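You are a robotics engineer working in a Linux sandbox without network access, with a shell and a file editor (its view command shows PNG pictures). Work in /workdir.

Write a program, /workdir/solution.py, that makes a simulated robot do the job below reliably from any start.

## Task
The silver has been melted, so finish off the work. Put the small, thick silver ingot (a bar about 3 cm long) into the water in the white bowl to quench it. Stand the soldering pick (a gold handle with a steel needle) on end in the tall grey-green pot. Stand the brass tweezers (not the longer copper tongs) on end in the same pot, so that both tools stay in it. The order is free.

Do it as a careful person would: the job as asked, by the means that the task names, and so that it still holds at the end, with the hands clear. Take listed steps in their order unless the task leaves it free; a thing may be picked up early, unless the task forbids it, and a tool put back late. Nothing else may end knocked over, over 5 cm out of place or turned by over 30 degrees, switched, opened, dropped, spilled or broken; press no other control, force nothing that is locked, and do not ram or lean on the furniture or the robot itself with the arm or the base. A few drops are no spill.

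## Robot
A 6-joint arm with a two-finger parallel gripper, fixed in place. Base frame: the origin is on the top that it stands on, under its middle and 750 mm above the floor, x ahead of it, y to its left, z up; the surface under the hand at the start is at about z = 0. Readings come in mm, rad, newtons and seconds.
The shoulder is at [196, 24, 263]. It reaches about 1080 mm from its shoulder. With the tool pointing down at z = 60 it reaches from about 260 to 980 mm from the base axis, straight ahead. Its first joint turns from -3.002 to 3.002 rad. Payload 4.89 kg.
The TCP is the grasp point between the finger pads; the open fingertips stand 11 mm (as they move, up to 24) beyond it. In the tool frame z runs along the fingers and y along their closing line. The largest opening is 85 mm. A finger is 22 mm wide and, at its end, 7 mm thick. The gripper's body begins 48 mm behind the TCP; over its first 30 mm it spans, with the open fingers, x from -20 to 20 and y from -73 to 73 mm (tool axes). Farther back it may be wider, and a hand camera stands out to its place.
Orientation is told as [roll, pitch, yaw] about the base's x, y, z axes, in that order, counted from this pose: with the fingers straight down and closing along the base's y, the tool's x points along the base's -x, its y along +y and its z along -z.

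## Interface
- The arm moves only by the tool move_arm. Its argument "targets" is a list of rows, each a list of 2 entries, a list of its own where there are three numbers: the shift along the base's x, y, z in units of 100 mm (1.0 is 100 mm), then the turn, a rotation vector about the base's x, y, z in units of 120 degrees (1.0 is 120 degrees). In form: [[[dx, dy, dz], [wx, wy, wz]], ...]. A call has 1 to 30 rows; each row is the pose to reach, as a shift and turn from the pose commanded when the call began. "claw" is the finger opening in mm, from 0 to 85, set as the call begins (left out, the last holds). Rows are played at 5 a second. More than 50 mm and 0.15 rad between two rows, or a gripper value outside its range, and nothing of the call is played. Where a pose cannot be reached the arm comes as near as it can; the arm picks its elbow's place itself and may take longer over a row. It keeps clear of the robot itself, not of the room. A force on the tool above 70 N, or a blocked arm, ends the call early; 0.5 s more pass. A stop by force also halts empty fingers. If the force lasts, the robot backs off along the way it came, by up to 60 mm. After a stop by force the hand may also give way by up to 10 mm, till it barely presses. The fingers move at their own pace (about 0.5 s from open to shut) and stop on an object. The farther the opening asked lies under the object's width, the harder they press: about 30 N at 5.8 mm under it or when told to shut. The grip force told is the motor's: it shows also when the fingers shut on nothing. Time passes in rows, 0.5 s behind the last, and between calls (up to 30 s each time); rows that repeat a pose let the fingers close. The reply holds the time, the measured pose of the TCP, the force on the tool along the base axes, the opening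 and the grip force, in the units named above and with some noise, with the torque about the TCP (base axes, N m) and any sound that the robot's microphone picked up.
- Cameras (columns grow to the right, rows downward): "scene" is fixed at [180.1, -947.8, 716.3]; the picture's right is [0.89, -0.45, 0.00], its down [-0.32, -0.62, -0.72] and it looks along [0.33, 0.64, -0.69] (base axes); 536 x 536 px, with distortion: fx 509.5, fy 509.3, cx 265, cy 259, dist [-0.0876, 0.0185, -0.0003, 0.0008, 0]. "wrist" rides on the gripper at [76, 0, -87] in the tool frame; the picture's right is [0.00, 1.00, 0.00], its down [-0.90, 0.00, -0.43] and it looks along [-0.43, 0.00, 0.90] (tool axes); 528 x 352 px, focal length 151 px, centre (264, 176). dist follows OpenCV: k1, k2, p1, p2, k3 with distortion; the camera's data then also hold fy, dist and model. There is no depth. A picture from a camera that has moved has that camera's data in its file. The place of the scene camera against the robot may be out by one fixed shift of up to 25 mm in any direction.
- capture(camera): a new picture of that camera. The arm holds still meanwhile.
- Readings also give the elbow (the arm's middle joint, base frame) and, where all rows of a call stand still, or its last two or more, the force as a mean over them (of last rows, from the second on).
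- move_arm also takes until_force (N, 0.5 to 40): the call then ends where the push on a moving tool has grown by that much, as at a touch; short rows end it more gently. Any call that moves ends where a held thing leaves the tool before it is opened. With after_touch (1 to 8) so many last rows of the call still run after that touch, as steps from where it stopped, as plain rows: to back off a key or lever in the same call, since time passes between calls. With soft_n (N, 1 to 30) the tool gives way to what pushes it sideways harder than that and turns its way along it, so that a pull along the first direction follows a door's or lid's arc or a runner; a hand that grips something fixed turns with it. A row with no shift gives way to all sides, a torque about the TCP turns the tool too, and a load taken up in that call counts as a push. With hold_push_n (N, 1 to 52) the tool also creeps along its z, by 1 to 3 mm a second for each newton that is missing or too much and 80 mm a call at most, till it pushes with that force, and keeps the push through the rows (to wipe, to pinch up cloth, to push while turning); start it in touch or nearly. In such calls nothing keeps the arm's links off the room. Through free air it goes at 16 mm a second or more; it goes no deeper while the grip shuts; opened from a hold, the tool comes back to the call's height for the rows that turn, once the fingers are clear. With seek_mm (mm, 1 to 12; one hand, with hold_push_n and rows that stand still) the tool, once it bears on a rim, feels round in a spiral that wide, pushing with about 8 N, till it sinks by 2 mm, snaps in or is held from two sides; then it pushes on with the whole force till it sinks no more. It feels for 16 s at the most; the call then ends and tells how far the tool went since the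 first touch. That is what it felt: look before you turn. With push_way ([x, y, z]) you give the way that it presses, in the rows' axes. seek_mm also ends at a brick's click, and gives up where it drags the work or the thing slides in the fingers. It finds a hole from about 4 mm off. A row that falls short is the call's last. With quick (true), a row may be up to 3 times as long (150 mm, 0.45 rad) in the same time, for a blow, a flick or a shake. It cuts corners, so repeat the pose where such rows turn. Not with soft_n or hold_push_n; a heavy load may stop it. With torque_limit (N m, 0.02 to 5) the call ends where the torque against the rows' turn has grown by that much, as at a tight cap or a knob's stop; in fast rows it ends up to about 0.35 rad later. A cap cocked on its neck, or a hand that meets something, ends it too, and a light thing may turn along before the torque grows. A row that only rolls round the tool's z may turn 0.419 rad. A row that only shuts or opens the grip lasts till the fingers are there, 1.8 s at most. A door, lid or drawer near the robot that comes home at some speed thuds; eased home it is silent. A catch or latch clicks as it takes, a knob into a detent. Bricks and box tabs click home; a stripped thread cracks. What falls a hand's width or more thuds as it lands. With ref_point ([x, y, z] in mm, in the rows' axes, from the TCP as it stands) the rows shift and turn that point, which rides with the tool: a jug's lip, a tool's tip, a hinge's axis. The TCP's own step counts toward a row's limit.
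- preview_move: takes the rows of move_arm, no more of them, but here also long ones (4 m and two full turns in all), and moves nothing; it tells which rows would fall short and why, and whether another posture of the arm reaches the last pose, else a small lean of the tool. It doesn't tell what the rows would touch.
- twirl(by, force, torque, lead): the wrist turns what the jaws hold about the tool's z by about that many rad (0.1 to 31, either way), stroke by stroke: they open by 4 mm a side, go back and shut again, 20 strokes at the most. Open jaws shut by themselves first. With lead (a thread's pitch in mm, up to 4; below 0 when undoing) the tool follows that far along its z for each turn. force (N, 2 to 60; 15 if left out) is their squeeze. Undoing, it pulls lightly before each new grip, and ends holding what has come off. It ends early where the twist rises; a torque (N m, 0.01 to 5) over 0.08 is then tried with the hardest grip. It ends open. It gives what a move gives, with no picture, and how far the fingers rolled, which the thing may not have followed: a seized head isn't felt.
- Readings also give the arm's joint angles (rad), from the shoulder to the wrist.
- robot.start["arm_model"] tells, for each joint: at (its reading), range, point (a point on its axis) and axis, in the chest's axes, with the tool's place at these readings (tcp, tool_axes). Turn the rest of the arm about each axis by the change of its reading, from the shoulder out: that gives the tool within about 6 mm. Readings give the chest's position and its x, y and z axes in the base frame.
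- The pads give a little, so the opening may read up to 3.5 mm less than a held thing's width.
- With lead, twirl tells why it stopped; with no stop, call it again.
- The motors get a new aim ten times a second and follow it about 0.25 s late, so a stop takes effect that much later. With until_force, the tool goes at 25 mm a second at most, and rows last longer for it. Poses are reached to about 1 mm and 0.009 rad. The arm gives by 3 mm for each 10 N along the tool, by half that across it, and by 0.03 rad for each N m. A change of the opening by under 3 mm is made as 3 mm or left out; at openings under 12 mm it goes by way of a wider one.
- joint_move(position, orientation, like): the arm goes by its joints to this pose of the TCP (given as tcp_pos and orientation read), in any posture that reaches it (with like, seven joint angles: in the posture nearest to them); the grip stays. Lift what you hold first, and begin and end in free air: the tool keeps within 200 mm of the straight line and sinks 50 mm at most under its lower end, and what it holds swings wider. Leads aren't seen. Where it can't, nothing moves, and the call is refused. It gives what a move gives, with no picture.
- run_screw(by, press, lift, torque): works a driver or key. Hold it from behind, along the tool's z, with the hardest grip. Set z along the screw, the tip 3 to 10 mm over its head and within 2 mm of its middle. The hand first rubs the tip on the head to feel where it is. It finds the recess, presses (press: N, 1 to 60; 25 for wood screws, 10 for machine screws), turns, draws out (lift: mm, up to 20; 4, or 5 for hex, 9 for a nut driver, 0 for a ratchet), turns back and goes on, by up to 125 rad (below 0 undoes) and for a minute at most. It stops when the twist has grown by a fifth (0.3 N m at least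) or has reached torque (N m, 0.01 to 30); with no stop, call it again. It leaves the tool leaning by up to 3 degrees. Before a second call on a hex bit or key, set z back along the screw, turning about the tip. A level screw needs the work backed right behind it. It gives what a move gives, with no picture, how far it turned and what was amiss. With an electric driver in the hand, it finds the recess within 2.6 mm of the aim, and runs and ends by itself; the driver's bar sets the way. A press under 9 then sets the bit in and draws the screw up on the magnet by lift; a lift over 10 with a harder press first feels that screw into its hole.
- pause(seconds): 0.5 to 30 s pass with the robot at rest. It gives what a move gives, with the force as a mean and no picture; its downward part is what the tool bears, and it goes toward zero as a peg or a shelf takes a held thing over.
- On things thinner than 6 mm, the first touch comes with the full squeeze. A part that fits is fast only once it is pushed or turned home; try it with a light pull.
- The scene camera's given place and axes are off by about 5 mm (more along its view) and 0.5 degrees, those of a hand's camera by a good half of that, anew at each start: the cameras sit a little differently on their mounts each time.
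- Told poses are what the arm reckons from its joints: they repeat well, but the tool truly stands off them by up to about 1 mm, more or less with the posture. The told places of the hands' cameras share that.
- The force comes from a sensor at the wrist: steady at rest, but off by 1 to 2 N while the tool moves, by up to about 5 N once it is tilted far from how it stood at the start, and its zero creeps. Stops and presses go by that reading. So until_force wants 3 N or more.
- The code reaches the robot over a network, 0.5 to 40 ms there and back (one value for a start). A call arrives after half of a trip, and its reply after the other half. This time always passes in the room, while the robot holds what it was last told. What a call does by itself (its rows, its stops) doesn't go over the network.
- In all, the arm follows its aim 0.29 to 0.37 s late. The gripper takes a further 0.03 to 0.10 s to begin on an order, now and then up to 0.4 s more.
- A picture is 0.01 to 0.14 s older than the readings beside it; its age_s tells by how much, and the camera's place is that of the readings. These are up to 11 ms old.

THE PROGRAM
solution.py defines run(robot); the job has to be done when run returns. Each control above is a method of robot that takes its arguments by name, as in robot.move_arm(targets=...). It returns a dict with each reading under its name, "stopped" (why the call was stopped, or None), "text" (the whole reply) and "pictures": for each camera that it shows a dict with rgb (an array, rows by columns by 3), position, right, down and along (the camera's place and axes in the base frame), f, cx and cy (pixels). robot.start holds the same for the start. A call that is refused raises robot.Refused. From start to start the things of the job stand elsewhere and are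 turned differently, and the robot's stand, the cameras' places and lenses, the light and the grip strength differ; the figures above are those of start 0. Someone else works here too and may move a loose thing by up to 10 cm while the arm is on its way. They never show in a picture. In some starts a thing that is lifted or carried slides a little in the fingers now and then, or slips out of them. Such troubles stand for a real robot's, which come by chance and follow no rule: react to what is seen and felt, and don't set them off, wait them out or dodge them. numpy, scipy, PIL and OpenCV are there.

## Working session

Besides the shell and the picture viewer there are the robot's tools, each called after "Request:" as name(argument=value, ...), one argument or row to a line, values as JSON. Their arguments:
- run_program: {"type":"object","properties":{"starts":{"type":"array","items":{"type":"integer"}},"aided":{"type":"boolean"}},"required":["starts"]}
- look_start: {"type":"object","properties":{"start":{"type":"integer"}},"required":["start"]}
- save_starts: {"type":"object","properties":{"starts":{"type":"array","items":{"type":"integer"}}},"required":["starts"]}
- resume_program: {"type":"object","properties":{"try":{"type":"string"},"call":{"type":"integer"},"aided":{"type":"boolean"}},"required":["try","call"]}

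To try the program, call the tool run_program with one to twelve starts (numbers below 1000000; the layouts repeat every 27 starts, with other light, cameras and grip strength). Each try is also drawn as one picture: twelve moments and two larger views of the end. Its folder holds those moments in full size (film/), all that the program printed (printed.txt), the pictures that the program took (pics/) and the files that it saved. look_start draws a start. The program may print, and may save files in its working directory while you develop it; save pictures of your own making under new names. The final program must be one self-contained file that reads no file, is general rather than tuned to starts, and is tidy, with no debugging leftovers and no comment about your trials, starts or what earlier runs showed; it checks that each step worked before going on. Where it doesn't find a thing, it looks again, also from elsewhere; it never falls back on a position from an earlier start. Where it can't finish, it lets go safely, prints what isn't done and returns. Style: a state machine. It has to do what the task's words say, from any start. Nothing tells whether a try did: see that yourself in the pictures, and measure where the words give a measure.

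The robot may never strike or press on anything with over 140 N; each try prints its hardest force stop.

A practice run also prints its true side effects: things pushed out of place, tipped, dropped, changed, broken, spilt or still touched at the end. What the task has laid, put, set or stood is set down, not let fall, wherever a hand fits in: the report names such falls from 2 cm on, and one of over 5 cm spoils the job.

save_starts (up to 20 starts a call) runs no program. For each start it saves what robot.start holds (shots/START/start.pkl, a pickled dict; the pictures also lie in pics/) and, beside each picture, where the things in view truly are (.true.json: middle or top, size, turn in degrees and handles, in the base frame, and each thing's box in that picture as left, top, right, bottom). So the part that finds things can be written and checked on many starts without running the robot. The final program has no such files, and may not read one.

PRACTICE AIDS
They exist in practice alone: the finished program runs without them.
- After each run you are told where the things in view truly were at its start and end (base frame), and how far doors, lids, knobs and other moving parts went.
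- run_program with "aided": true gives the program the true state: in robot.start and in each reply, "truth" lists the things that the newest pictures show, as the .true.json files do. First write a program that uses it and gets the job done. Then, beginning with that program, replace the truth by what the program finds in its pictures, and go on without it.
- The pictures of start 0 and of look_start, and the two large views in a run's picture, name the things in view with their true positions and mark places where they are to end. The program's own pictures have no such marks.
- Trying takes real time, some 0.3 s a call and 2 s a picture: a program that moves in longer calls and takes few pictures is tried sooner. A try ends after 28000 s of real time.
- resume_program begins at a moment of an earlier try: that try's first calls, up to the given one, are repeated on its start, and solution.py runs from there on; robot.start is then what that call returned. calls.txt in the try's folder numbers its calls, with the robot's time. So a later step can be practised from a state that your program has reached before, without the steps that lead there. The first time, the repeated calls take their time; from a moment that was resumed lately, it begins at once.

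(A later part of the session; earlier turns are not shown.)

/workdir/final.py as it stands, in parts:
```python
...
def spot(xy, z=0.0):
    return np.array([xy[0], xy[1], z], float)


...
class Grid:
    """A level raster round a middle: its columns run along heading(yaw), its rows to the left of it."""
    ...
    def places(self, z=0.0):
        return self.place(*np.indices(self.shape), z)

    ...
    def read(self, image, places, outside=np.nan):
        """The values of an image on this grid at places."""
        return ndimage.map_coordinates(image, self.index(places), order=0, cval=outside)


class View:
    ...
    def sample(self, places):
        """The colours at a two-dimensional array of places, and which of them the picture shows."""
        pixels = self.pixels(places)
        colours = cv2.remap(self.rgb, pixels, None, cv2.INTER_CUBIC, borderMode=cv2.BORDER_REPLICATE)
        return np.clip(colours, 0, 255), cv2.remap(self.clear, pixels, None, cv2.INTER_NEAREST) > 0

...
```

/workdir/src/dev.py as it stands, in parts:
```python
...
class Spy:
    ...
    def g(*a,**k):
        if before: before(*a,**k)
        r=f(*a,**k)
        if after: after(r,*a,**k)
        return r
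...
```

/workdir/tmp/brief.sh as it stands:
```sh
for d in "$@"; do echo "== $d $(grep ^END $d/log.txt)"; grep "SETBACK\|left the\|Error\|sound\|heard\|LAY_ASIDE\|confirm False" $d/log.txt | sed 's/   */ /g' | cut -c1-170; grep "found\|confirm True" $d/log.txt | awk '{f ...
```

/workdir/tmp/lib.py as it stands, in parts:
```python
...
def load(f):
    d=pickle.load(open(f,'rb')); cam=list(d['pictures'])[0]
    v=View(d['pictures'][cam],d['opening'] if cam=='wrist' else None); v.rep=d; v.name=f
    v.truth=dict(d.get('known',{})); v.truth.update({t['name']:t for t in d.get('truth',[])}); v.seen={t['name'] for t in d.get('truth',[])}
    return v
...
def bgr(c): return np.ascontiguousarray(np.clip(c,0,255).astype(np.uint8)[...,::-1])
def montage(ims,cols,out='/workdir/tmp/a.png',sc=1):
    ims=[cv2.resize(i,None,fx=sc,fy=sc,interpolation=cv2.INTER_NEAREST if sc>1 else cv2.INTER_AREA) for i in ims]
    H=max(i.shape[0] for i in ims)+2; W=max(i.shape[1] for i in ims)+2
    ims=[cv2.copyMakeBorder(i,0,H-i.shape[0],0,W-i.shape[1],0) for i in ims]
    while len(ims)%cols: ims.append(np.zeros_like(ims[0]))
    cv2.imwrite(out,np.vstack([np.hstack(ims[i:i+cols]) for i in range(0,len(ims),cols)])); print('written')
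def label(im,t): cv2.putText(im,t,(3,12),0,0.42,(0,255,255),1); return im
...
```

View /workdir/runs/013_start4/film.png

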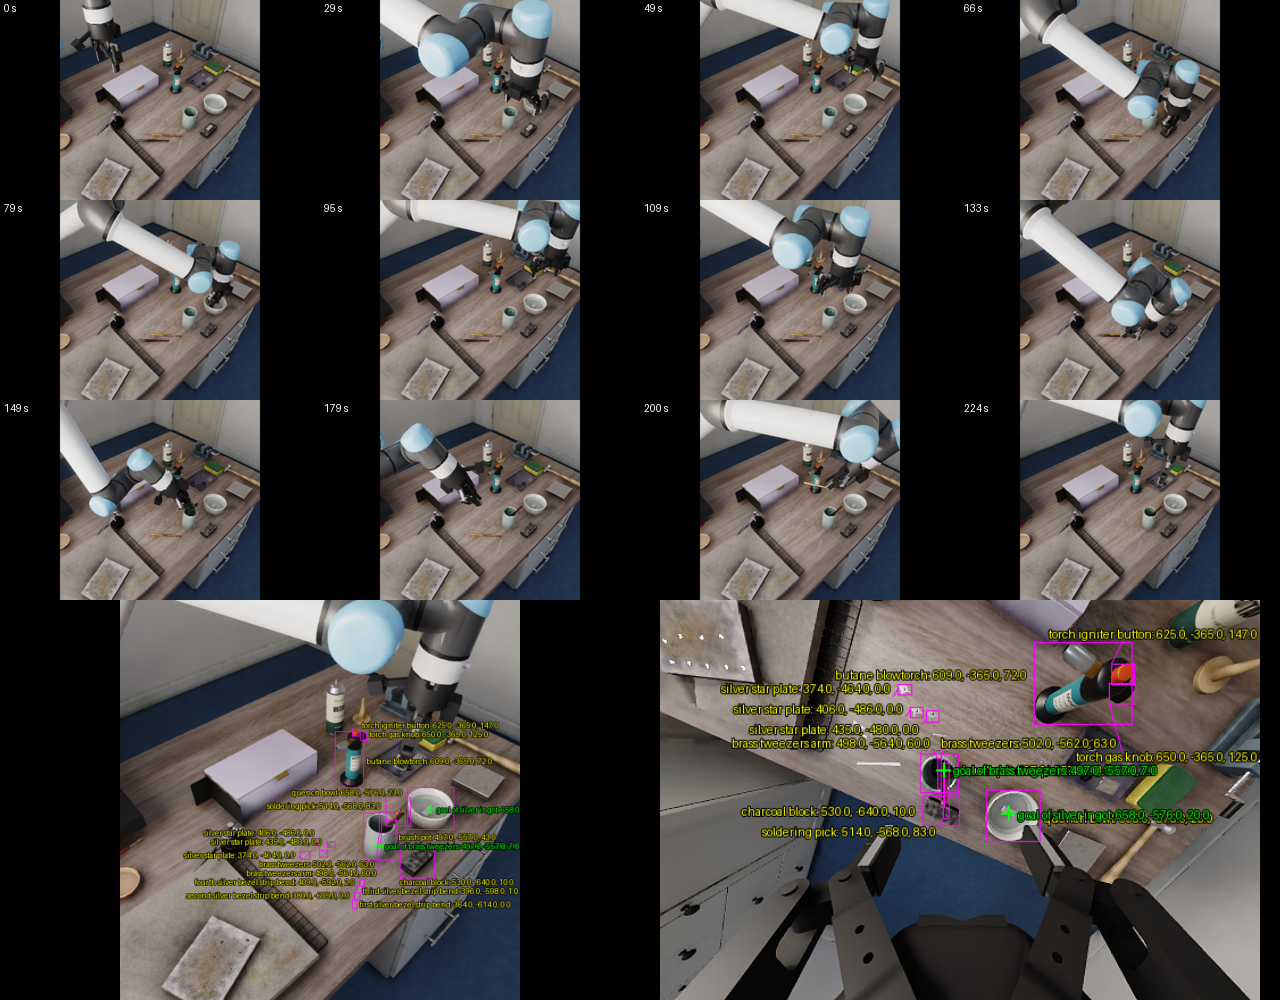

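Request:
run_program(
  starts=[41,47,48,49,50,51,61,62,63,64],
)

```text
start 41: the program ran to its end; ended at 280 s after 182 calls; force stops 0; side effects: none; picture: runs/014_start41/film.png
truly, at the start (base frame, mm): silver ingot middle [530.0, -640.0, 26.0], turned 0.0 degrees; quench bowl middle [566.0, -520.0, 23.0], turned -31.0 degrees; soldering pick middle [373.0, -516.0, 4.0], turned 133.0 degrees; brush pot middle [374.0, -407.0, 43.0], turned 93.0 degrees; brass tweezers middle [329.0, -510.0, 5.0], turned 136.0 degrees; third hand jaw middle [211.0, -370.0, 76.0], turned to -0.0 degrees (shut 0.0, open 10.0); soldering block middle [94.0, -542.0, 36.0], turned 21.0 degrees; third hand arm middle [249.0, -360.0, 69.0], turned to 0.0 degrees (shut -25.0, open 50.0); soldering board middle [85.0, -499.0, 22.0], turned 0.0 degrees; wire rack middle [73.0, -507.0, 7.0], turned 0.0 degrees; third hand swivel middle [279.0, -340.0, 68.0], turned to 0.0 degrees (shut -80.0, open 80.0); clear pot middle [7.0, -618.0, 39.0], turned 0.0 degrees; steel stake middle [-35.0, -612.0, 55.0], turned 0.0 degrees; brass tweezers arm middle [323.0, -511.0, 5.0], turned to -0.0 degrees (shut 0.0, open 4.0); third hand stand middle [278.0, -340.0, 31.0], turned 0.0 degrees; short silver offcut middle [322.0, -556.0, 0.0], turned 0.0 degrees
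truly, at the end (base frame, mm): quench bowl middle [566.0, -520.0, 23.0], turned -31.0 degrees; soldering pick middle [355.0, -409.0, 81.0], turned -142.0 degrees; brush pot middle [374.0, -407.0, 43.0], turned 93.0 degrees; brass tweezers middle [380.0, -411.0, 63.0], turned 155.0 degrees; brass tweezers arm middle [377.0, -415.0, 60.0], turned to 0.1 degrees (shut 0.0, open 4.0); third hand swivel middle [279.0, -340.0, 68.0], turned to 0.0 degrees (shut -80.0, open 80.0); third hand arm middle [249.0, -360.0, 69.0], turned to 0.0 degrees (shut -25.0, open 50.0); third hand jaw middle [211.0, -370.0, 76.0], turned to -0.0 degrees (shut 0.0, open 10.0); silver star plate middle [374.0, -464.0, 0.0], turned 0.0 degrees; silver star plate middle [406.0, -486.0, 0.0], turned 0.0 degrees; silver star plate middle [435.0, -480.0, 0.0], turned 0.0 degrees; thin silver offcut middle [464.0, -503.0, 0.0], turned 0.0 degrees; third hand stand middle [278.0, -340.0, 31.0], turned 0.0 degrees; short silver offcut middle [322.0, -556.0, 0.0], turned 0.0 degrees; torch igniter button middle [625.0, -365.0, 147.0], slid to -0.0 (shut 0.0, open 5.0); long silver offcut middle [319.0, -570.0, 0.0], turned 0.0 degrees
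truly, parts that move: third hand jaw turns from 0 (shut) to 10 (open) degrees: -0 at the start, -0 to -0 on the way, -0 at the end; third hand arm turns from -25 (shut) to 50 (open) degrees: 0 at the start, 0 to 0 on the way, 0 at the end; third hand swivel turns from -80 (shut) to 80 (open) degrees: 0 at the start, 0 to 0 on the way, 0 at the end; brass tweezers arm turns from 0 (shut) to 4 (open) degrees: -0 at the start, -0 to 1 on the way, 0.1 at the end; torch igniter button slides from 0 (shut) to 5 (open) mm: -0 at the start, -0 to -0 on the way, -0 at the end; torch gas knob turns from 0 (shut) to 120 (open) degrees: 0 at the start, 0 to 0 on the way, 0 at the end; lilac case lid turns from 0 (shut) to 105 (open) degrees: -0 at the start, -0 to -0 on the way, -0 at the end; fourth silver bezel strip bend turns from 0 (shut) to 80 (open) degrees: 0 at the start, 0 to 0 on the way, 0 at the end

start 47: the program ran to its end; ended at 253 s after 142 calls; force stops 0; side effects: none; picture: runs/014_start47/film.png
truly, at the start (base frame, mm): silver ingot middle [430.0, -640.0, 26.0], turned 0.0 degrees; quench bowl middle [559.0, -559.0, 23.0], turned 87.0 degrees; soldering pick middle [273.0, -516.0, 4.0], turned 133.0 degrees; brush pot middle [556.0, -450.0, 43.0], turned 15.0 degrees; brass tweezers middle [229.0, -510.0, 5.0], turned 136.0 degrees; third hand jaw middle [111.0, -370.0, 76.0], turned to -0.0 degrees (shut 0.0, open 10.0); third hand arm middle [149.0, -360.0, 69.0], turned to 0.0 degrees (shut -25.0, open 50.0); third hand swivel middle [179.0, -340.0, 68.0], turned to 0.0 degrees (shut -80.0, open 80.0); brass tweezers arm middle [223.0, -511.0, 5.0], turned to -0.0 degrees (shut 0.0, open 4.0); short silver offcut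 middle [222.0, -556.0, 0.0], turned 0.0 degrees; long silver offcut middle [219.0, -570.0, 0.0], turned 0.0 degrees; silver star plate middle [274.0, -464.0, 0.0], turned 0.0 degrees; silver star plate middle [306.0, -486.0, 0.0], turned 0.0 degrees; silver bezel strip middle [246.0, -622.0, 1.0], turned 0.0 degrees; first silver bezel strip bend middle [264.0, -614.0, 0.0], turned to 0.0 degrees (shut 0.0, open 80.0); second silver bezel strip bend middle [280.0, -605.0, 0.0], turned to 0.0 degrees (shut 0.0, open 80.0)
truly, at the end (base frame, mm): quench bowl middle [559.0, -559.0, 23.0], turned 87.0 degrees; soldering pick middle [576.0, -449.0, 84.0], turned 25.0 degrees; brush pot middle [556.0, -450.0, 43.0], turned 15.0 degrees; brass tweezers middle [562.0, -445.0, 64.0], turned -162.0 degrees; torch igniter button middle [525.0, -365.0, 147.0], slid to -0.0 (shut 0.0, open 5.0); torch gas knob middle [550.0, -365.0, 125.0], turned to 0.0 degrees (shut 0.0, open 120.0); butane blowtorch middle [509.0, -365.0, 72.0], turned 0.0 degrees; brass tweezers arm middle [562.0, -450.0, 61.0], turned to -0.0 degrees (shut 0.0, open 4.0); wide silver ring middle [630.0, -390.0, 10.0], turned 0.0 degrees; narrow silver ring middle [630.0, -435.0, 7.0], turned 0.0 degrees; blackened silver ring middle [662.0, -440.0, 8.0], turned 0.0 degrees; felt tray middle [680.0, -410.0, 6.0], turned 0.0 degrees; silver sheet middle [720.0, -436.0, 5.0], turned 6.0 degrees; silver disc middle [725.0, -387.0, 5.0], turned 0.0 degrees; butane can middle [650.0, -180.0, 83.0], turned 0.0 degrees; lilac case lid middle [353.0, -222.0, 72.0], turned to -0.0 degrees (shut 0.0, open 105.0)
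truly, parts that move: third hand jaw turns from 0 (shut) to 10 (open) degrees: -0 at the start, -0 to -0 on the way, -0 at the end; third hand arm turns from -25 (shut) to 50 (open) degrees: 0 at the start, 0 to 0 on the way, 0 at the end; third hand swivel turns from -80 (shut) to 80 (open) degrees: 0 at the start, 0 to 0 on the way, 0 at the end; brass tweezers arm turns from 0 (shut) to 4 (open) degrees: -0 at the start, -0 to 3.5 on the way, -0 at the end; first silver bezel strip bend turns from 0 (shut) to 80 (open) degrees: 0 at the start, 0 to 0 on the way, 0 at the end; second silver bezel strip bend turns from 0 (shut) to 80 (open) degrees: 0 at the start, 0 to 0 on the way, 0 at the end; torch igniter button slides from 0 (shut) to 5 (open) mm: -0 at the start, -0 to -0 on the way, -0 at the end; torch gas knob turns from 0 (shut) to 120 (open) degrees: 0 at the start, 0 to 0 on the way, 0 at the end

start 48: the program ran to its end; ended at 239 s after 142 calls; force stops 0; side effects: none; picture: runs/014_start48/film.png
truly, at the start (base frame, mm): silver ingot middle [480.0, -640.0, 26.0], turned 0.0 degrees; quench bowl middle [606.0, -573.0, 23.0], turned 88.0 degrees; soldering pick middle [323.0, -516.0, 4.0], turned 133.0 degrees; brush pot middle [467.0, -401.0, 43.0], turned 175.0 degrees; brass tweezers middle [279.0, -510.0, 5.0], turned 136.0 degrees; lilac case lid middle [403.0, -222.0, 72.0], turned to -0.0 degrees (shut 0.0, open 105.0); lilac case middle [403.0, -222.0, 34.0], turned 0.0 degrees; steel heat shield middle [255.0, -239.0, 35.0], turned 0.0 degrees; torch igniter button middle [575.0, -365.0, 147.0], slid to -0.0 (shut 0.0, open 5.0); torch gas knob middle [600.0, -365.0, 125.0], turned to 0.0 degrees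 (shut 0.0, open 120.0); butane can middle [700.0, -180.0, 83.0], turned 0.0 degrees; butane blowtorch middle [559.0, -365.0, 72.0], turned 0.0 degrees; third hand swivel middle [229.0, -340.0, 68.0], turned to 0.0 degrees (shut -80.0, open 80.0); third hand arm middle [199.0, -360.0, 69.0], turned to 0.0 degrees (shut -25.0, open 50.0); third hand stand middle [228.0, -340.0, 31.0], turned 0.0 degrees; third hand jaw middle [161.0, -370.0, 76.0], turned to -0.0 degrees (shut 0.0, open 10.0)
truly, at the end (base frame, mm): quench bowl middle [606.0, -573.0, 23.0], turned 88.0 degrees; soldering pick middle [485.0, -407.0, 82.0], turned 5.0 degrees; brush pot middle [467.0, -401.0, 43.0], turned 175.0 degrees; brass tweezers middle [474.0, -399.0, 63.0], turned -180.0 degrees; torch igniter button middle [575.0, -365.0, 147.0], slid to -0.0 (shut 0.0, open 5.0); torch gas knob middle [600.0, -365.0, 125.0], turned to 0.0 degrees (shut 0.0, open 120.0); brass tweezers arm middle [473.0, -403.0, 60.0], turned to -0.0 degrees (shut 0.0, open 4.0); butane blowtorch middle [559.0, -365.0, 72.0], turned 0.0 degrees; lilac case lid middle [403.0, -222.0, 72.0], turned to -0.0 degrees (shut 0.0, open 105.0); lilac case middle [403.0, -222.0, 34.0], turned 0.0 degrees; silver star plate middle [385.0, -480.0, 0.0], turned 0.0 degrees; silver star plate middle [356.0, -486.0, 0.0], turned 0.0 degrees; wide silver ring middle [680.0, -390.0, 10.0], turned 0.0 degrees; silver star plate middle [324.0, -464.0, 0.0], turned 0.0 degrees; third hand swivel middle [229.0, -340.0, 68.0], turned to 0.0 degrees (shut -80.0, open 80.0); narrow silver ring middle [680.0, -435.0, 7.0], turned 0.0 degrees
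truly, parts that move: lilac case lid turns from 0 (shut) to 105 (open) degrees: -0 at the start, -0 to -0 on the way, -0 at the end; torch igniter button slides from 0 (shut) to 5 (open) mm: -0 at the start, -0 to -0 on the way, -0 at the end; torch gas knob turns from 0 (shut) to 120 (open) degrees: 0 at the start, 0 to 0 on the way, 0 at the end; third hand swivel turns from -80 (shut) to 80 (open) degrees: 0 at the start, 0 to 0 on the way, 0 at the end; third hand arm turns from -25 (shut) to 50 (open) degrees: 0 at the start, 0 to 0 on the way, 0 at the end; third hand jaw turns from 0 (shut) to 10 (open) degrees: -0 at the start, -0 to -0 on the way, -0 at the end; brass tweezers arm turns from 0 (shut) to 4 (open) degrees: -0 at the start, -0 to 1 on the way, -0 at the end; first silver bezel strip bend turns from 0 (shut) to 80 (open) degrees: 0 at the start, 0 to 0 on the way, 0 at the end

start 49: the program ran to its end; ended at 240 s after 141 calls; force stops 0; side effects: none; picture: runs/014_start49/film.png
truly, at the start (base frame, mm): silver ingot middle [480.0, -640.0, 26.0], turned 0.0 degrees; quench bowl middle [631.0, -549.0, 23.0], turned 116.0 degrees; soldering pick middle [323.0, -516.0, 4.0], turned 133.0 degrees; brush pot middle [486.0, -511.0, 43.0], turned 8.0 degrees; brass tweezers middle [279.0, -510.0, 5.0], turned 136.0 degrees; steel stake middle [-85.0, -612.0, 55.0], turned 0.0 degrees; clear pot middle [-43.0, -618.0, 39.0], turned 0.0 degrees; soldering block middle [44.0, -542.0, 36.0], turned 21.0 degrees; soldering board middle [35.0, -499.0, 22.0], turned 0.0 degrees; wire rack middle [23.0, -507.0, 7.0], turned 0.0 degrees; third hand jaw middle [161.0, -370.0, 76.0], turned to -0.0 degrees (shut 0.0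, open 10.0); copper tongs middle [-239.0, -555.0, 6.0], turned 90.0 degrees; copper tongs arm middle [-254.0, -549.0, 6.0], turned to -0.0 degrees (shut 0.0, open 9.0); pickle pot lid middle [-365.0, -540.0, 125.0], turned 0.0 degrees; third hand arm middle [199.0, -360.0, 69.0], turned to 0.0 degrees (shut -25.0, open 50.0); pickle pot middle [-365.0, -542.0, 54.0], turned 0.0 degrees
truly, at the end (base frame, mm): quench bowl middle [631.0, -549.0, 23.0], turned 115.0 degrees; soldering pick middle [504.0, -519.0, 83.0], turned -56.0 degrees; brush pot middle [486.0, -511.0, 43.0], turned 8.0 degrees; brass tweezers middle [493.0, -515.0, 63.0], turned 134.0 degrees; torch igniter button middle [575.0, -365.0, 147.0], slid to -0.0 (shut 0.0, open 5.0); brass tweezers arm middle [489.0, -517.0, 60.0], turned to -0.0 degrees (shut 0.0, open 4.0); torch gas knob middle [600.0, -365.0, 125.0], turned to 0.0 degrees (shut 0.0, open 120.0); butane blowtorch middle [559.0, -365.0, 72.0], turned 0.0 degrees; charcoal block middle [480.0, -640.0, 10.0], turned 0.0 degrees; silver star plate middle [385.0, -480.0, 0.0], turned 0.0 degrees; narrow silver ring middle [680.0, -435.0, 7.0], turned 0.0 degrees; silver star plate middle [356.0, -486.0, 0.0], turned 0.0 degrees; wide silver ring middle [680.0, -390.0, 10.0], turned 0.0 degrees; blackened silver ring middle [712.0, -440.0, 8.0], turned 0.0 degrees; silver star plate middle [324.0, -464.0, 0.0], turned 0.0 degrees; felt tray middle [730.0, -410.0, 6.0], turned 0.0 degrees
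truly, parts that move: third hand jaw turns from 0 (shut) to 10 (open) degrees: -0 at the start, -0 to -0 on the way, -0 at the end; copper tongs arm turns from 0 (shut) to 9 (open) degrees: -0 at the start, -0 to -0 on the way, -0 at the end; third hand arm turns from -25 (shut) to 50 (open) degrees: 0 at the start, 0 to 0 on the way, 0 at the end; torch igniter button slides from 0 (shut) to 5 (open) mm: -0 at the start, -0 to -0 on the way, -0 at the end; torch gas knob turns from 0 (shut) to 120 (open) degrees: 0 at the start, 0 to 0 on the way, 0 at the end; lilac case lid turns from 0 (shut) to 105 (open) degrees: -0 at the start, -0 to -0 on the way, -0 at the end; brass tweezers arm turns from 0 (shut) to 4 (open) degrees: -0 at the start, -0 to 0.9 on the way, -0 at the end; first silver bezel strip bend turns from 0 (shut) to 80 (open) degrees: 0 at the start, 0 to 0 on the way, 0 at the end

start 50: the program ran to its end; ended at 225 s after 142 calls; force stops 0; side effects: none; picture: runs/014_start50/film.png
truly, at the start (base frame, mm): silver ingot middle [480.0, -640.0, 26.0], turned 0.0 degrees; quench bowl middle [611.0, -584.0, 23.0], turned -17.0 degrees; soldering pick middle [323.0, -516.0, 4.0], turned 133.0 degrees; brush pot middle [445.0, -524.0, 43.0], turned -35.0 degrees; brass tweezers middle [279.0, -510.0, 5.0], turned 136.0 degrees; soldering block middle [44.0, -542.0, 36.0], turned 21.0 degrees; soldering board middle [34.0, -499.0, 22.0], turned 0.0 degrees; third hand jaw middle [161.0, -370.0, 76.0], turned to -0.0 degrees (shut 0.0, open 10.0); wire rack middle [23.0, -507.0, 7.0], turned 0.0 degrees; steel stake middle [-85.0, -612.0, 55.0], turned 0.0 degrees; clear pot middle [-43.0, -618.0, 39.0], turned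 0.0 degrees; third hand arm middle [199.0, -360.0, 69.0], turned to 0.0 degrees (shut -25.0, open 50.0); third hand swivel middle [229.0, -340.0, 68.0], turned to 0.0 degrees (shut -80.0, open 80.0); brass tweezers arm middle [273.0, -511.0, 5.0], turned to -0.0 degrees (shut 0.0, open 4.0); long silver offcut middle [269.0, -570.0, 0.0], turned 0.0 degrees; short silver offcut middle [272.0, -556.0, 0.0], turned 0.0 degrees
truly, at the end (base frame, mm): quench bowl middle [611.0, -584.0, 23.0], turned -17.0 degrees; soldering pick middle [456.0, -541.0, 83.0], turned -29.0 degrees; brush pot middle [445.0, -524.0, 43.0], turned -35.0 degrees; brass tweezers middle [454.0, -526.0, 64.0], turned 137.0 degrees; torch igniter button middle [575.0, -365.0, 147.0], slid to -0.0 (shut 0.0, open 5.0); torch gas knob middle [600.0, -365.0, 125.0], turned to 0.0 degrees (shut 0.0, open 120.0); butane blowtorch middle [559.0, -365.0, 72.0], turned 0.0 degrees; silver star plate middle [385.0, -480.0, 0.0], turned 0.0 degrees; charcoal block middle [480.0, -641.0, 10.0], turned 0.0 degrees; silver star plate middle [356.0, -486.0, 0.0], turned 0.0 degrees; fourth silver bezel strip bend middle [359.0, -592.0, 2.0], turned to 0.0 degrees (shut 0.0, open 80.0); silver star plate middle [324.0, -464.0, 0.0], turned 0.0 degrees; third silver bezel strip bend middle [346.0, -598.0, 1.0], turned to 0.0 degrees (shut 0.0, open 80.0); second silver bezel strip bend middle [330.0, -605.0, 0.0], turned to 0.0 degrees (shut 0.0, open 80.0); first silver bezel strip bend middle [314.0, -614.0, 0.0], turned to 0.0 degrees (shut 0.0, open 80.0); narrow silver ring middle [680.0, -435.0, 7.0], turned 0.0 degrees
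truly, parts that move: third hand jaw turns from 0 (shut) to 10 (open) degrees: -0 at the start, -0 to -0 on the way, -0 at the end; third hand arm turns from -25 (shut) to 50 (open) degrees: 0 at the start, 0 to 0 on the way, 0 at the end; third hand swivel turns from -80 (shut) to 80 (open) degrees: 0 at the start, 0 to 0 on the way, 0 at the end; brass tweezers arm turns from 0 (shut) to 4 (open) degrees: -0 at the start, -0 to -0 on the way, -0 at the end; torch igniter button slides from 0 (shut) to 5 (open) mm: -0 at the start, -0 to -0 on the way, -0 at the end; torch gas knob turns from 0 (shut) to 120 (open) degrees: 0 at the start, 0 to 0 on the way, 0 at the end; lilac case lid turns from 0 (shut) to 105 (open) degrees: -0 at the start, -0 to -0 on the way, -0 at the end; fourth silver bezel strip bend turns from 0 (shut) to 80 (open) degrees: 0 at the start, 0 to 0 on the way, 0 at the end

start 51: the program ran to its end; ended at 277 s after 158 calls; force stops 0; side effects: none; picture: runs/014_start51/film.png
truly, at the start (base frame, mm): silver ingot middle [480.0, -640.0, 26.0], turned 0.0 degrees; quench bowl middle [607.0, -637.0, 23.0], turned -179.0 degrees; soldering pick middle [323.0, -516.0, 4.0], turned 133.0 degrees; brush pot middle [510.0, -461.0, 43.0], turned 21.0 degrees; brass tweezers middle [279.0, -510.0, 5.0], turned 136.0 degrees; third hand swivel middle [229.0, -340.0, 68.0], turned to 0.0 degrees (shut -80.0, open 80.0); third hand arm middle [199.0, -360.0, 69.0], turned to 0.0 degrees (shut -25.0, open 50.0); third hand jaw middle [161.0, -370.0, 76.0], turned to -0.0 degrees (shut 0.0, open 10.0); lilac case lid middle [403.0, -222.0, 72.0], turned to -0.0 degrees (shut 0.0, open 105.0); steel heat shield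 middle [255.0, -239.0, 35.0], turned 0.0 degrees; third hand stand middle [228.0, -340.0, 31.0], turned 0.0 degrees; torch igniter button middle [575.0, -365.0, 147.0], slid to -0.0 (shut 0.0, open 5.0); lilac case middle [403.0, -222.0, 34.0], turned 0.0 degrees; silver star plate middle [324.0, -464.0, 0.0], turned 0.0 degrees; silver star plate middle [356.0, -486.0, 0.0], turned 0.0 degrees; brass tweezers arm middle [273.0, -511.0, 5.0], turned to -0.0 degrees (shut 0.0, open 4.0)
truly, at the end (base frame, mm): quench bowl middle [607.0, -637.0, 23.0], turned -179.0 degrees; soldering pick middle [499.0, -445.0, 82.0], turned 83.0 degrees; brush pot middle [510.0, -461.0, 43.0], turned 21.0 degrees; brass tweezers middle [518.0, -463.0, 63.0], turned 148.0 degrees; torch igniter button middle [575.0, -365.0, 147.0], slid to -0.0 (shut 0.0, open 5.0); brass tweezers arm middle [514.0, -466.0, 60.0], turned to 0.0 degrees (shut 0.0, open 4.0); butane blowtorch middle [559.0, -365.0, 72.0], turned 0.0 degrees; thin silver offcut middle [414.0, -503.0, 0.0], turned 0.0 degrees; silver star plate middle [385.0, -480.0, 0.0], turned 0.0 degrees; silver star plate middle [356.0, -486.0, 0.0], turned 0.0 degrees; lilac case lid middle [403.0, -222.0, 72.0], turned to -0.0 degrees (shut 0.0, open 105.0); silver star plate middle [324.0, -464.0, 0.0], turned 0.0 degrees; narrow silver ring middle [680.0, -435.0, 7.0], turned 0.0 degrees; wide silver ring middle [680.0, -390.0, 10.0], turned 0.0 degrees; charcoal block middle [480.0, -640.0, 10.0], turned 0.0 degrees; fourth silver bezel strip bend middle [359.0, -592.0, 2.0], turned to 0.0 degrees (shut 0.0, open 80.0)
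truly, parts that move: third hand swivel turns from -80 (shut) to 80 (open) degrees: 0 at the start, 0 to 0 on the way, 0 at the end; third hand arm turns from -25 (shut) to 50 (open) degrees: 0 at the start, 0 to 0 on the way, 0 at the end; third hand jaw turns from 0 (shut) to 10 (open) degrees: -0 at the start, -0 to -0 on the way, -0 at the end; lilac case lid turns from 0 (shut) to 105 (open) degrees: -0 at the start, -0 to -0 on the way, -0 at the end; torch igniter button slides from 0 (shut) to 5 (open) mm: -0 at the start, -0 to -0 on the way, -0 at the end; brass tweezers arm turns from 0 (shut) to 4 (open) degrees: -0 at the start, -0 to 0.4 on the way, 0 at the end; torch gas knob turns from 0 (shut) to 120 (open) degrees: 0 at the start, 0 to 0 on the way, 0 at the end; fourth silver bezel strip bend turns from 0 (shut) to 80 (open) degrees: 0 at the start, 0 to 0 on the way, 0 at the end

start 61: the program ran to its end; ended at 236 s after 142 calls; force stops 0; side effects: none; picture: runs/014_start61/film.png
truly, at the start (base frame, mm): silver ingot middle [480.0, -640.0, 26.0], turned 0.0 degrees; quench bowl middle [648.0, -563.0, 23.0], turned 20.0 degrees; soldering pick middle [323.0, -516.0, 4.0], turned 133.0 degrees; brush pot middle [456.0, -416.0, 43.0], turned 170.0 degrees; brass tweezers middle [279.0, -510.0, 5.0], turned 136.0 degrees; lilac case lid middle [403.0, -222.0, 72.0], turned to -0.0 degrees (shut 0.0, open 105.0); lilac case middle [403.0, -222.0, 34.0], turned 0.0 degrees; torch igniter button middle [575.0, -365.0, 147.0], slid to -0.0 (shut 0.0, open 5.0); steel heat shield middle [255.0, -239.0, 35.0], turned 0.0 degrees; third hand swivel middle [229.0, -340.0, 68.0], turned to 0.0 degrees (shut -80.0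, open 80.0); torch gas knob middle [600.0, -365.0, 125.0], turned to 0.0 degrees (shut 0.0, open 120.0); third hand arm middle [199.0, -360.0, 69.0], turned to 0.0 degrees (shut -25.0, open 50.0); butane blowtorch middle [559.0, -365.0, 72.0], turned 0.0 degrees; third hand stand middle [228.0, -340.0, 31.0], turned 0.0 degrees; third hand jaw middle [161.0, -370.0, 76.0], turned to -0.0 degrees (shut 0.0, open 10.0); silver star plate middle [324.0, -464.0, 0.0], turned 0.0 degrees
truly, at the end (base frame, mm): quench bowl middle [648.0, -563.0, 23.0], turned 20.0 degrees; soldering pick middle [472.0, -427.0, 82.0], turned -6.0 degrees; brush pot middle [456.0, -416.0, 43.0], turned 170.0 degrees; brass tweezers middle [464.0, -414.0, 63.0], turned 168.0 degrees; torch igniter button middle [575.0, -365.0, 147.0], slid to -0.0 (shut 0.0, open 5.0); torch gas knob middle [600.0, -365.0, 125.0], turned to 0.0 degrees (shut 0.0, open 120.0); brass tweezers arm middle [461.0, -417.0, 60.0], turned to -0.0 degrees (shut 0.0, open 4.0); butane blowtorch middle [559.0, -365.0, 72.0], turned 0.0 degrees; lilac case lid middle [403.0, -222.0, 72.0], turned to -0.0 degrees (shut 0.0, open 105.0); silver star plate middle [385.0, -480.0, 0.0], turned 0.0 degrees; lilac case middle [403.0, -222.0, 34.0], turned 0.0 degrees; silver star plate middle [356.0, -486.0, 0.0], turned 0.0 degrees; silver star plate middle [324.0, -464.0, 0.0], turned 0.0 degrees; third hand swivel middle [229.0, -340.0, 68.0], turned to 0.0 degrees (shut -80.0, open 80.0); wide silver ring middle [680.0, -390.0, 10.0], turned 0.0 degrees; narrow silver ring middle [680.0, -435.0, 7.0], turned 0.0 degrees
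truly, parts that move: lilac case lid turns from 0 (shut) to 105 (open) degrees: -0 at the start, -0 to -0 on the way, -0 at the end; torch igniter button slides from 0 (shut) to 5 (open) mm: -0 at the start, -0 to -0 on the way, -0 at the end; third hand swivel turns from -80 (shut) to 80 (open) degrees: 0 at the start, 0 to 0 on the way, 0 at the end; torch gas knob turns from 0 (shut) to 120 (open) degrees: 0 at the start, 0 to 0 on the way, 0 at the end; third hand arm turns from -25 (shut) to 50 (open) degrees: 0 at the start, 0 to 0 on the way, 0 at the end; third hand jaw turns from 0 (shut) to 10 (open) degrees: -0 at the start, -0 to -0 on the way, -0 at the end; fourth silver bezel strip bend turns from 0 (shut) to 80 (open) degrees: 0 at the start, 0 to 0 on the way, 0 at the end; third silver bezel strip bend turns from 0 (shut) to 80 (open) degrees: 0 at the start, 0 to 0 on the way, 0 at the end

start 62: the program ran to its end; ended at 268 s after 182 calls; force stops 0; side effects: none; picture: runs/014_start62/film.png
truly, at the start (base frame, mm): silver ingot middle [480.0, -640.0, 26.0], turned 0.0 degrees; quench bowl middle [632.0, -636.0, 23.0], turned -150.0 degrees; soldering pick middle [323.0, -516.0, 4.0], turned 133.0 degrees; brush pot middle [316.0, -380.0, 43.0], turned -27.0 degrees; brass tweezers middle [279.0, -510.0, 5.0], turned 136.0 degrees; third hand arm middle [199.0, -360.0, 69.0], turned to 0.0 degrees (shut -25.0, open 50.0); third hand jaw middle [161.0, -370.0, 76.0], turned to -0.0 degrees (shut 0.0, open 10.0); third hand swivel middle [229.0, -340.0, 68.0], turned to 0.0 degrees (shut -80.0, open 80.0); brass tweezers arm middle [273.0, -511.0, 5.0], turned to -0.0 degrees (shut 0.0, open 4.0); silver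 star plate middle [324.0, -464.0, 0.0], turned 0.0 degrees; silver star plate middle [356.0, -486.0, 0.0], turned 0.0 degrees; silver star plate middle [385.0, -480.0, 0.0], turned 0.0 degrees; third hand stand middle [228.0, -340.0, 31.0], turned 0.0 degrees; torch igniter button middle [575.0, -365.0, 147.0], slid to -0.0 (shut 0.0, open 5.0); soldering block middle [44.0, -542.0, 36.0], turned 21.0 degrees; lilac case lid middle [403.0, -222.0, 72.0], turned to -0.0 degrees (shut 0.0, open 105.0)
truly, at the end (base frame, mm): quench bowl middle [632.0, -636.0, 23.0], turned -150.0 degrees; soldering pick middle [336.0, -383.0, 84.0], turned 13.0 degrees; brush pot middle [316.0, -380.0, 43.0], turned -27.0 degrees; brass tweezers middle [324.0, -373.0, 64.0], turned 179.0 degrees; brass tweezers arm middle [321.0, -377.0, 61.0], turned to -0.0 degrees (shut 0.0, open 4.0); third hand swivel middle [229.0, -340.0, 68.0], turned to 0.0 degrees (shut -80.0, open 80.0); third hand arm middle [199.0, -360.0, 69.0], turned to 0.0 degrees (shut -25.0, open 50.0); third hand jaw middle [161.0, -370.0, 76.0], turned to -0.0 degrees (shut 0.0, open 10.0); lilac case lid middle [403.0, -222.0, 72.0], turned to -0.0 degrees (shut 0.0, open 105.0); steel heat shield middle [255.0, -239.0, 35.0], turned 0.0 degrees; third hand stand middle [228.0, -340.0, 31.0], turned 0.0 degrees; lilac case middle [403.0, -222.0, 34.0], turned 0.0 degrees; silver star plate middle [324.0, -464.0, 0.0], turned 0.0 degrees; torch igniter button middle [575.0, -365.0, 147.0], slid to -0.0 (shut 0.0, open 5.0); silver star plate middle [356.0, -486.0, 0.0], turned 0.0 degrees; silver star plate middle [385.0, -480.0, 0.0], turned 0.0 degrees
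truly, parts that move: third hand arm turns from -25 (shut) to 50 (open) degrees: 0 at the start, 0 to 0 on the way, 0 at the end; third hand jaw turns from 0 (shut) to 10 (open) degrees: -0 at the start, -0 to -0 on the way, -0 at the end; third hand swivel turns from -80 (shut) to 80 (open) degrees: 0 at the start, 0 to 0 on the way, 0 at the end; brass tweezers arm turns from 0 (shut) to 4 (open) degrees: -0 at the start, -0 to 1.1 on the way, -0 at the end; torch igniter button slides from 0 (shut) to 5 (open) mm: -0 at the start, -0 to -0 on the way, -0 at the end; lilac case lid turns from 0 (shut) to 105 (open) degrees: -0 at the start, -0 to -0 on the way, -0 at the end; torch gas knob turns from 0 (shut) to 120 (open) degrees: 0 at the start, 0 to 0 on the way, 0 at the end; second silver bezel strip bend turns from 0 (shut) to 80 (open) degrees: 0 at the start, 0 to 0 on the way, 0 at the end

start 63: the program ran to its end; ended at 242 s after 150 calls; force stops 0; side effects: none; picture: runs/014_start63/film.png
truly, at the start (base frame, mm): silver ingot middle [480.0, -640.0, 26.0], turned 0.0 degrees; quench bowl middle [624.0, -640.0, 23.0], turned 161.0 degrees; soldering pick middle [323.0, -516.0, 4.0], turned 133.0 degrees; brush pot middle [419.0, -433.0, 43.0], turned -176.0 degrees; brass tweezers middle [279.0, -510.0, 5.0], turned 136.0 degrees; third hand jaw middle [161.0, -370.0, 76.0], turned to -0.0 degrees (shut 0.0, open 10.0); third hand arm middle [199.0, -360.0, 69.0], turned to 0.0 degrees (shut -25.0, open 50.0); third hand swivel middle [229.0, -340.0, 68.0], turned to 0.0 degrees (shut -80.0, open 80.0); brass tweezers arm middle [273.0, -511.0, 5.0], turned to -0.0 degrees (shut 0.0, open 4.0); third hand stand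 middle [228.0, -340.0, 31.0], turned 0.0 degrees; soldering block middle [44.0, -542.0, 36.0], turned 21.0 degrees; soldering board middle [35.0, -499.0, 22.0], turned 0.0 degrees; wire rack middle [23.0, -507.0, 7.0], turned 0.0 degrees; steel heat shield middle [255.0, -239.0, 35.0], turned 0.0 degrees; lilac case lid middle [403.0, -222.0, 72.0], turned to -0.0 degrees (shut 0.0, open 105.0); torch igniter button middle [575.0, -365.0, 147.0], slid to -0.0 (shut 0.0, open 5.0)
truly, at the end (base frame, mm): quench bowl middle [624.0, -640.0, 23.0], turned 161.0 degrees; soldering pick middle [431.0, -449.0, 84.0], turned -28.0 degrees; brush pot middle [419.0, -433.0, 43.0], turned -176.0 degrees; brass tweezers middle [427.0, -435.0, 63.0], turned 142.0 degrees; torch igniter button middle [575.0, -365.0, 147.0], slid to -0.0 (shut 0.0, open 5.0); torch gas knob middle [600.0, -365.0, 125.0], turned to 0.0 degrees (shut 0.0, open 120.0); butane blowtorch middle [559.0, -365.0, 72.0], turned 0.0 degrees; lilac case lid middle [403.0, -222.0, 72.0], turned to -0.0 degrees (shut 0.0, open 105.0); silver star plate middle [324.0, -464.0, 0.0], turned 0.0 degrees; third hand swivel middle [229.0, -340.0, 68.0], turned to 0.0 degrees (shut -80.0, open 80.0); lilac case middle [403.0, -222.0, 34.0], turned 0.0 degrees; third hand arm middle [199.0, -360.0, 69.0], turned to 0.0 degrees (shut -25.0, open 50.0); wide silver ring middle [680.0, -390.0, 10.0], turned 0.0 degrees; charcoal block middle [480.0, -640.0, 10.0], turned 0.0 degrees; third hand stand middle [228.0, -340.0, 31.0], turned 0.0 degrees; narrow silver ring middle [680.0, -435.0, 7.0], turned 0.0 degrees
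truly, parts that move: third hand jaw turns from 0 (shut) to 10 (open) degrees: -0 at the start, -0 to -0 on the way, -0 at the end; third hand arm turns from -25 (shut) to 50 (open) degrees: 0 at the start, 0 to 0 on the way, 0 at the end; third hand swivel turns from -80 (shut) to 80 (open) degrees: 0 at the start, 0 to 0 on the way, 0 at the end; brass tweezers arm turns from 0 (shut) to 4 (open) degrees: -0 at the start, -0 to 1.1 on the way, -0 at the end; lilac case lid turns from 0 (shut) to 105 (open) degrees: -0 at the start, -0 to -0 on the way, -0 at the end; torch igniter button slides from 0 (shut) to 5 (open) mm: -0 at the start, -0 to -0 on the way, -0 at the end; torch gas knob turns from 0 (shut) to 120 (open) degrees: 0 at the start, 0 to 0 on the way, 0 at the end; second silver bezel strip bend turns from 0 (shut) to 80 (open) degrees: 0 at the start, 0 to 0 on the way, 0 at the end

start 64: the program ran to its end; ended at 248 s after 144 calls; force stops 0; side effects: none; picture: runs/014_start64/film.png
truly, at the start (base frame, mm): silver ingot middle [430.0, -640.0, 26.0], turned 0.0 degrees; quench bowl middle [570.0, -624.0, 23.0], turned 163.0 degrees; soldering pick middle [273.0, -516.0, 4.0], turned 133.0 degrees; brush pot middle [390.0, -395.0, 43.0], turned -141.0 degrees; brass tweezers middle [229.0, -510.0, 5.0], turned 136.0 degrees; torch igniter button middle [525.0, -365.0, 147.0], slid to -0.0 (shut 0.0, open 5.0); torch gas knob middle [550.0, -365.0, 125.0], turned to 0.0 degrees (shut 0.0, open 120.0); butane can middle [650.0, -180.0, 83.0], turned 0.0 degrees; butane blowtorch middle [509.0, -365.0, 72.0], turned 0.0 degrees; lilac case lid middle [353.0, -222.0, 72.0], turned to -0.0 degrees (shut 0.0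, open 105.0); ring cone middle [750.0, -200.0, 39.0], turned 0.0 degrees; wide silver ring middle [630.0, -390.0, 10.0], turned 0.0 degrees; lilac case middle [353.0, -222.0, 34.0], turned 0.0 degrees; felt tray middle [680.0, -410.0, 6.0], turned 0.0 degrees; silver disc middle [725.0, -387.0, 5.0], turned 0.0 degrees; narrow silver ring middle [630.0, -435.0, 7.0], turned 0.0 degrees
truly, at the end (base frame, mm): quench bowl middle [570.0, -624.0, 23.0], turned 163.0 degrees; soldering pick middle [407.0, -391.0, 79.0], turned 9.0 degrees; brush pot middle [390.0, -395.0, 43.0], turned -141.0 degrees; brass tweezers middle [404.0, -402.0, 69.0], turned 150.0 degrees; torch igniter button middle [525.0, -365.0, 147.0], slid to -0.0 (shut 0.0, open 5.0); brass tweezers arm middle [401.0, -405.0, 66.0], turned to -0.0 degrees (shut 0.0, open 4.0); torch gas knob middle [550.0, -365.0, 125.0], turned to 0.0 degrees (shut 0.0, open 120.0); lilac case lid middle [353.0, -222.0, 72.0], turned to -0.0 degrees (shut 0.0, open 105.0); butane blowtorch middle [509.0, -365.0, 72.0], turned 0.0 degrees; third hand swivel middle [179.0, -340.0, 68.0], turned to 0.0 degrees (shut -80.0, open 80.0); lilac case middle [353.0, -222.0, 34.0], turned 0.0 degrees; silver star plate middle [335.0, -480.0, 0.0], turned 0.0 degrees; third hand arm middle [149.0, -360.0, 69.0], turned to 0.0 degrees (shut -25.0, open 50.0); silver star plate middle [274.0, -464.0, 0.0], turned 0.0 degrees; silver star plate middle [306.0, -486.0, 0.0], turned 0.0 degrees; thin silver offcut middle [364.0, -503.0, 0.0], turned 0.0 degrees
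truly, parts that move: torch igniter button slides from 0 (shut) to 5 (open) mm: -0 at the start, -0 to -0 on the way, -0 at the end; torch gas knob turns from 0 (shut) to 120 (open) degrees: 0 at the start, 0 to 0 on the way, 0 at the end; lilac case lid turns from 0 (shut) to 105 (open) degrees: -0 at the start, -0 to -0 on the way, -0 at the end; fourth silver bezel strip bend turns from 0 (shut) to 80 (open) degrees: 0 at the start, 0 to 0 on the way, 0 at the end; third silver bezel strip bend turns from 0 (shut) to 80 (open) degrees: 0 at the start, 0 to 0 on the way, 0 at the end; brass tweezers arm turns from 0 (shut) to 4 (open) degrees: -0 at the start, -0 to 2.1 on the way, -0 at the end; second silver bezel strip bend turns from 0 (shut) to 80 (open) degrees: 0 at the start, 0 to 0 on the way, 0 at the end; third hand swivel turns from -80 (shut) to 80 (open) degrees: 0 at the start, 0 to 0 on the way, 0 at the end
```

```bash
cd /workdir; bash tmp/brief.sh runs/014*
```

```text
== runs/014_start41 END [(True, 0), (True, 0), (True, 0)] t 279.8 calls 182 pics 49 cpu 58
LAY_ASIDE soldering pick call 139 t 213.3 pic 41
   clear 30 30 30 30 30 30 30 8
== runs/014_start47 END [(True, 0), (True, 0), (True, 0)] t 253.3 calls 142 pics 39 cpu 67
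   clear 30 24 30 30 30 10
== runs/014_start48 END [(True, 0), (True, 0), (True, 0)] t 239.3 calls 142 pics 39 cpu 51
   clear 30 30 30 27 22 10
== runs/014_start49 END [(True, 0), (True, 0), (True, 0)] t 239.8 calls 141 pics 39 cpu 54
   clear 30 30 30 30 20 9
== runs/014_start50 END [(True, 0), (True, 0), (True, 0)] t 224.6 calls 142 pics 39 cpu 51
   clear 26 30 18 30 30 10
== runs/014_start51 END [(True, 0), (True, 0), (True, 0)] t 276.7 calls 158 pics 45 cpu 74
   clear 30 24 30 24 22 8
== runs/014_start61 END [(True, 0), (True, 0), (True, 0)] t 236.1 calls 142 pics 39 cpu 50
   clear 30 30 30 20 18 10
== runs/014_start62 END [(True, 0), (True, 0), (True, 0)] t 268.1 calls 182 pics 54 cpu 58
   clear 30 22 30 24 23 6
== runs/014_start63 END [(True, 0), (True, 0), (True, 0)] t 241.9 calls 150 pics 42 cpu 53
   clear 30 24 30 30 30 10
== runs/014_start64 END [(True, 0), (True, 0), (True, 0)] t 247.5 calls 144 pics 39 cpu 50
   clear 30 25 30 19 30 8
```

```bash
cd /workdir && export OMP_NUM_THREADS=1 && cp final.py tmp/checkpoint1.py && cat > tmp/endview.py <<'E'
exec(open('/workdir/tmp/lib.py').read())
ims=[]
for d in sys.argv[1:]:
    f=sorted(glob.glob(d+'/film/*.png')); 
    def last(tag): return sorted(glob.glob(d+f'/c*{tag}.pkl'),key=lambda f:int(os.path.basename(f)[1:].split('_')[0]))[-3]
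    for tag,z,size in (('check_ingot',20,190),('check_pick',85,190)):
        v=load(last(tag)); g=Grid(spot(v.eye),0,size,size,1.2); ims.append(label(bgr(v.sample(g.places(z))[0])[::-1].copy(),d[9:]))
montage(ims,8)
E
python3 tmp/endview.py runs/014*; cp tmp/a.png tmp/b.png; cat > tmp/t20.py <<'E'
exec(open('/workdir/tmp/lib.py').read())
ims=[]
for d in ('runs/014_start47','runs/014_start62','runs/014_start50'):
    for t in ('tweezers','pick'):
        v=load(glob.glob(d+f'/c*carry_{t}.pkl')[0]); ims.append(bgr(v.rgb)[60:300,164:364])
montage(ims,6,sc=1)
E
python3 tmp/t20.py
```

```text
written
written
```

View /workdir/tmp/b.png

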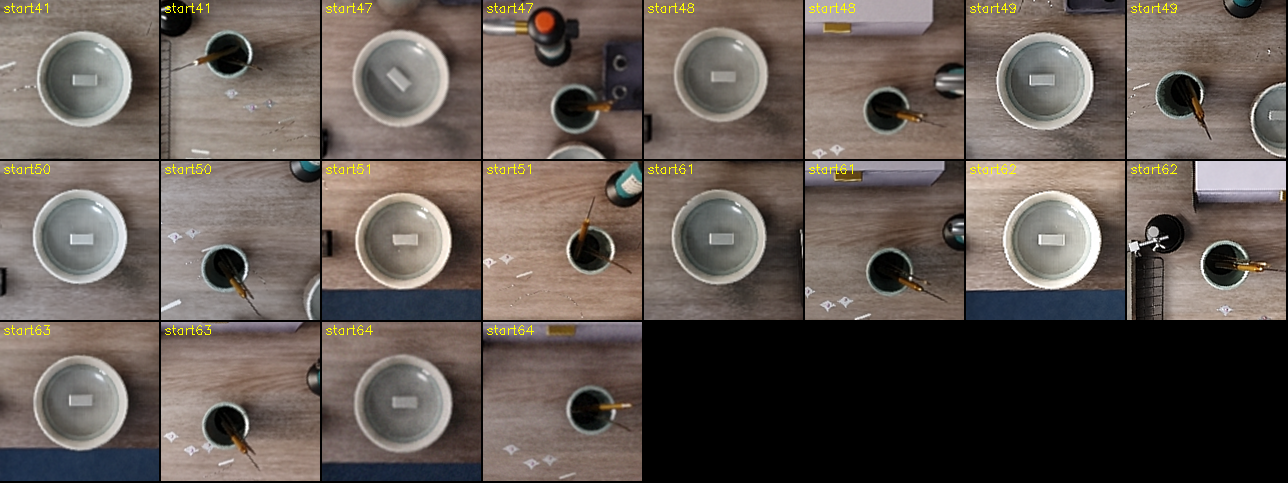

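View /workdir/tmp/a.png

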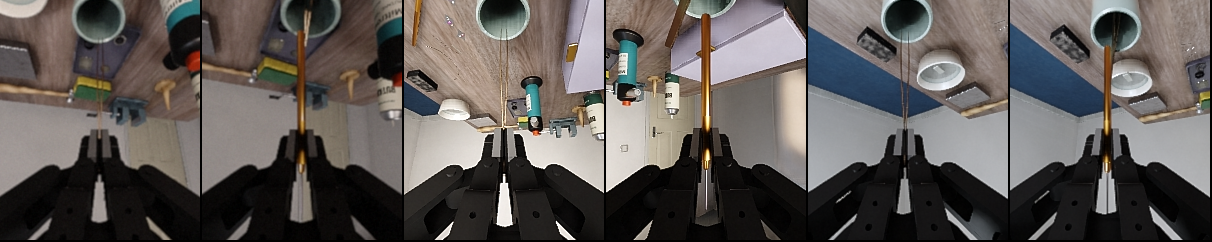

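```bash
cd /workdir && ls runs/007_start17 | grep -v pkl; grep -l "left the tool" runs/*/*.txt; grep -h -B3 -A2 "left the tool" runs/007_start17/*.txt runs/008_start2[56]/*.txt | cut -c1-260 | head -40; sed -n 25,62p src/collect.py | cut -c1-220
```

```text
calls.txt
film
film.png
log.txt
pics
printed.txt
solution.py
runs/007_start17/log.txt
runs/008_start25/log.txt
runs/008_start26/log.txt
joints allow a turn about the tool's z of: [0.524, -5.411]
chest position: [0.0, 0.3, 262.8]
chest axes: [[1.0, 0.0, 0.0], [0.0, 1.0, 0.0], [0.0, 0.0, 1.0]]
stopped in row 3: the held thing left the tool; the commanded pose is now the measured one
[ 478.26 -497.  ] {'name': 'brass tweezers', 'centre': [232.0, -507.0, 5.0], 'size': [134.0, 6.0, 10.0], 'yaw': 132.0, 'tilt': 90, 'foot_top_z': [0.0, 11.0]}
--
silver ingot 13.9
soldering pick 7.6
short stopped in row 16: the held thing left the tool; the commanded pose is now the measured one
brass tweezers 2.3
--
silver ingot 13.9
soldering pick 7.6
brass tweezers 0.0
short stopped in row 3: the held thing left the tool; the commanded pose is now the measured one
        return apart(p,r.C('brush pot'))<d or apart(p,(575+x0,-365))<d+20
    def tool_views(name,sgn,back):
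        t=r.truth[name]; c=r.C(name)
        if c[2]>8 or c[2]<0: return
        for s in (1,-1):
            d=heading(rad(t['yaw'])+rng.normal(0,.04))*sgn*s; g=c-d*back+rng.normal(0,2,3)*[1,1,0]
            p=Pose.putting(np.array([-11,0,24.]),spot(g,40),math.atan2(d[1],d[0])+math.pi,rad(rng.choice([35,35,20,0])))
            if near_tall(p.to_base([0,0,-70]),125): p=p.shifted(UP*70)
            if apart(p.place,(575+x0,-365))<170: continue
            if go(p,claw=36): a.move(a.pose); r.snap(a,'pre_'+name.split()[1])
    def ingot_views():
        c=r.C('silver ingot')
        if c[2]<0 or apart(c,(575+x0,-365))<150: return
        p=Pose(c+rng.normal(0,3,3)*[1,1,0]+UP*100,rad(r.truth['silver ingot']['yaw'])+rng.normal(0,.08)+math.pi*rng.integers(2),0)
        if go(p,claw=26):
            r.snap(a,'ipre0')
            if not near_tall(c,100): a.move(a.pose.shifted(-UP*45)); r.snap(a,'ipre1')
    def scatter(name):
        t=r.truth[name]; c=r.C(name)
        if near_tall(c,100): return
        g=c+heading(rad(t['yaw']))*{'silver ingot':0,'soldering pick':-20,'brass tweezers':-40}[name]
        z=c[2]+20.5 if name=='silver ingot' else 25.2
        if not go(Pose(spot(g,z+30),rad(t['yaw']),0),claw=22): return
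        a.move(a.pose.at_height(z),step=10); a.grip(0); log(name,a.opening)
        for _ in range(500):
            q=np.array([rng.uniform(310,640)+x0,rng.uniform(-620,-370)])
            if not near_tall(q,120) and apart(q,r.C('quench bowl'))>(70 if name=='silver ingot' else 110) and apart(q,(480+x0,-640))>60 and all(apart(q,r.C(n))>50 for n in NAMES): break
        else: q=c
        gentle=rng.random()<0.6; go(Pose(spot(q,(z-(20 if name=='silver ingot' else 0))+(3 if gentle else rng.uniform(10,90))),rng.uniform(-3,3),0 if gentle else rad(rng.uniform(-15,15)))); a.grip(30); a.move(a.pose.at_h
    mid=np.mean([r.C(n) for n in NAMES],axis=0)
    mid=mid+rng.normal(0,40,3); p=scan(mid,360,'high',-2.4); scan(mid,360,'high',p.yaw+math.pi)
    for rnd in range(2):
        scan(r.C('silver ingot')+rng.normal(0,15,3),280,'si'); ingot_views()
        scan(r.C('brass tweezers')+rng.normal(0,15,3),280,'st'); tool_views('brass tweezers',1,50); tool_views('soldering pick',-1,22)
        scan(r.C('brush pot' if rnd else 'quench bowl')+rng.normal(0,15,3),280,'sp')
        if rnd==0:
            for n in ('silver ingot','soldering pick','brass tweezers'): scatter(n)
            scan(mid+rng.normal(0,50,3),360,'high'); scan(r.C('soldering pick')+rng.normal(0,15,3),280,'sk')
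```

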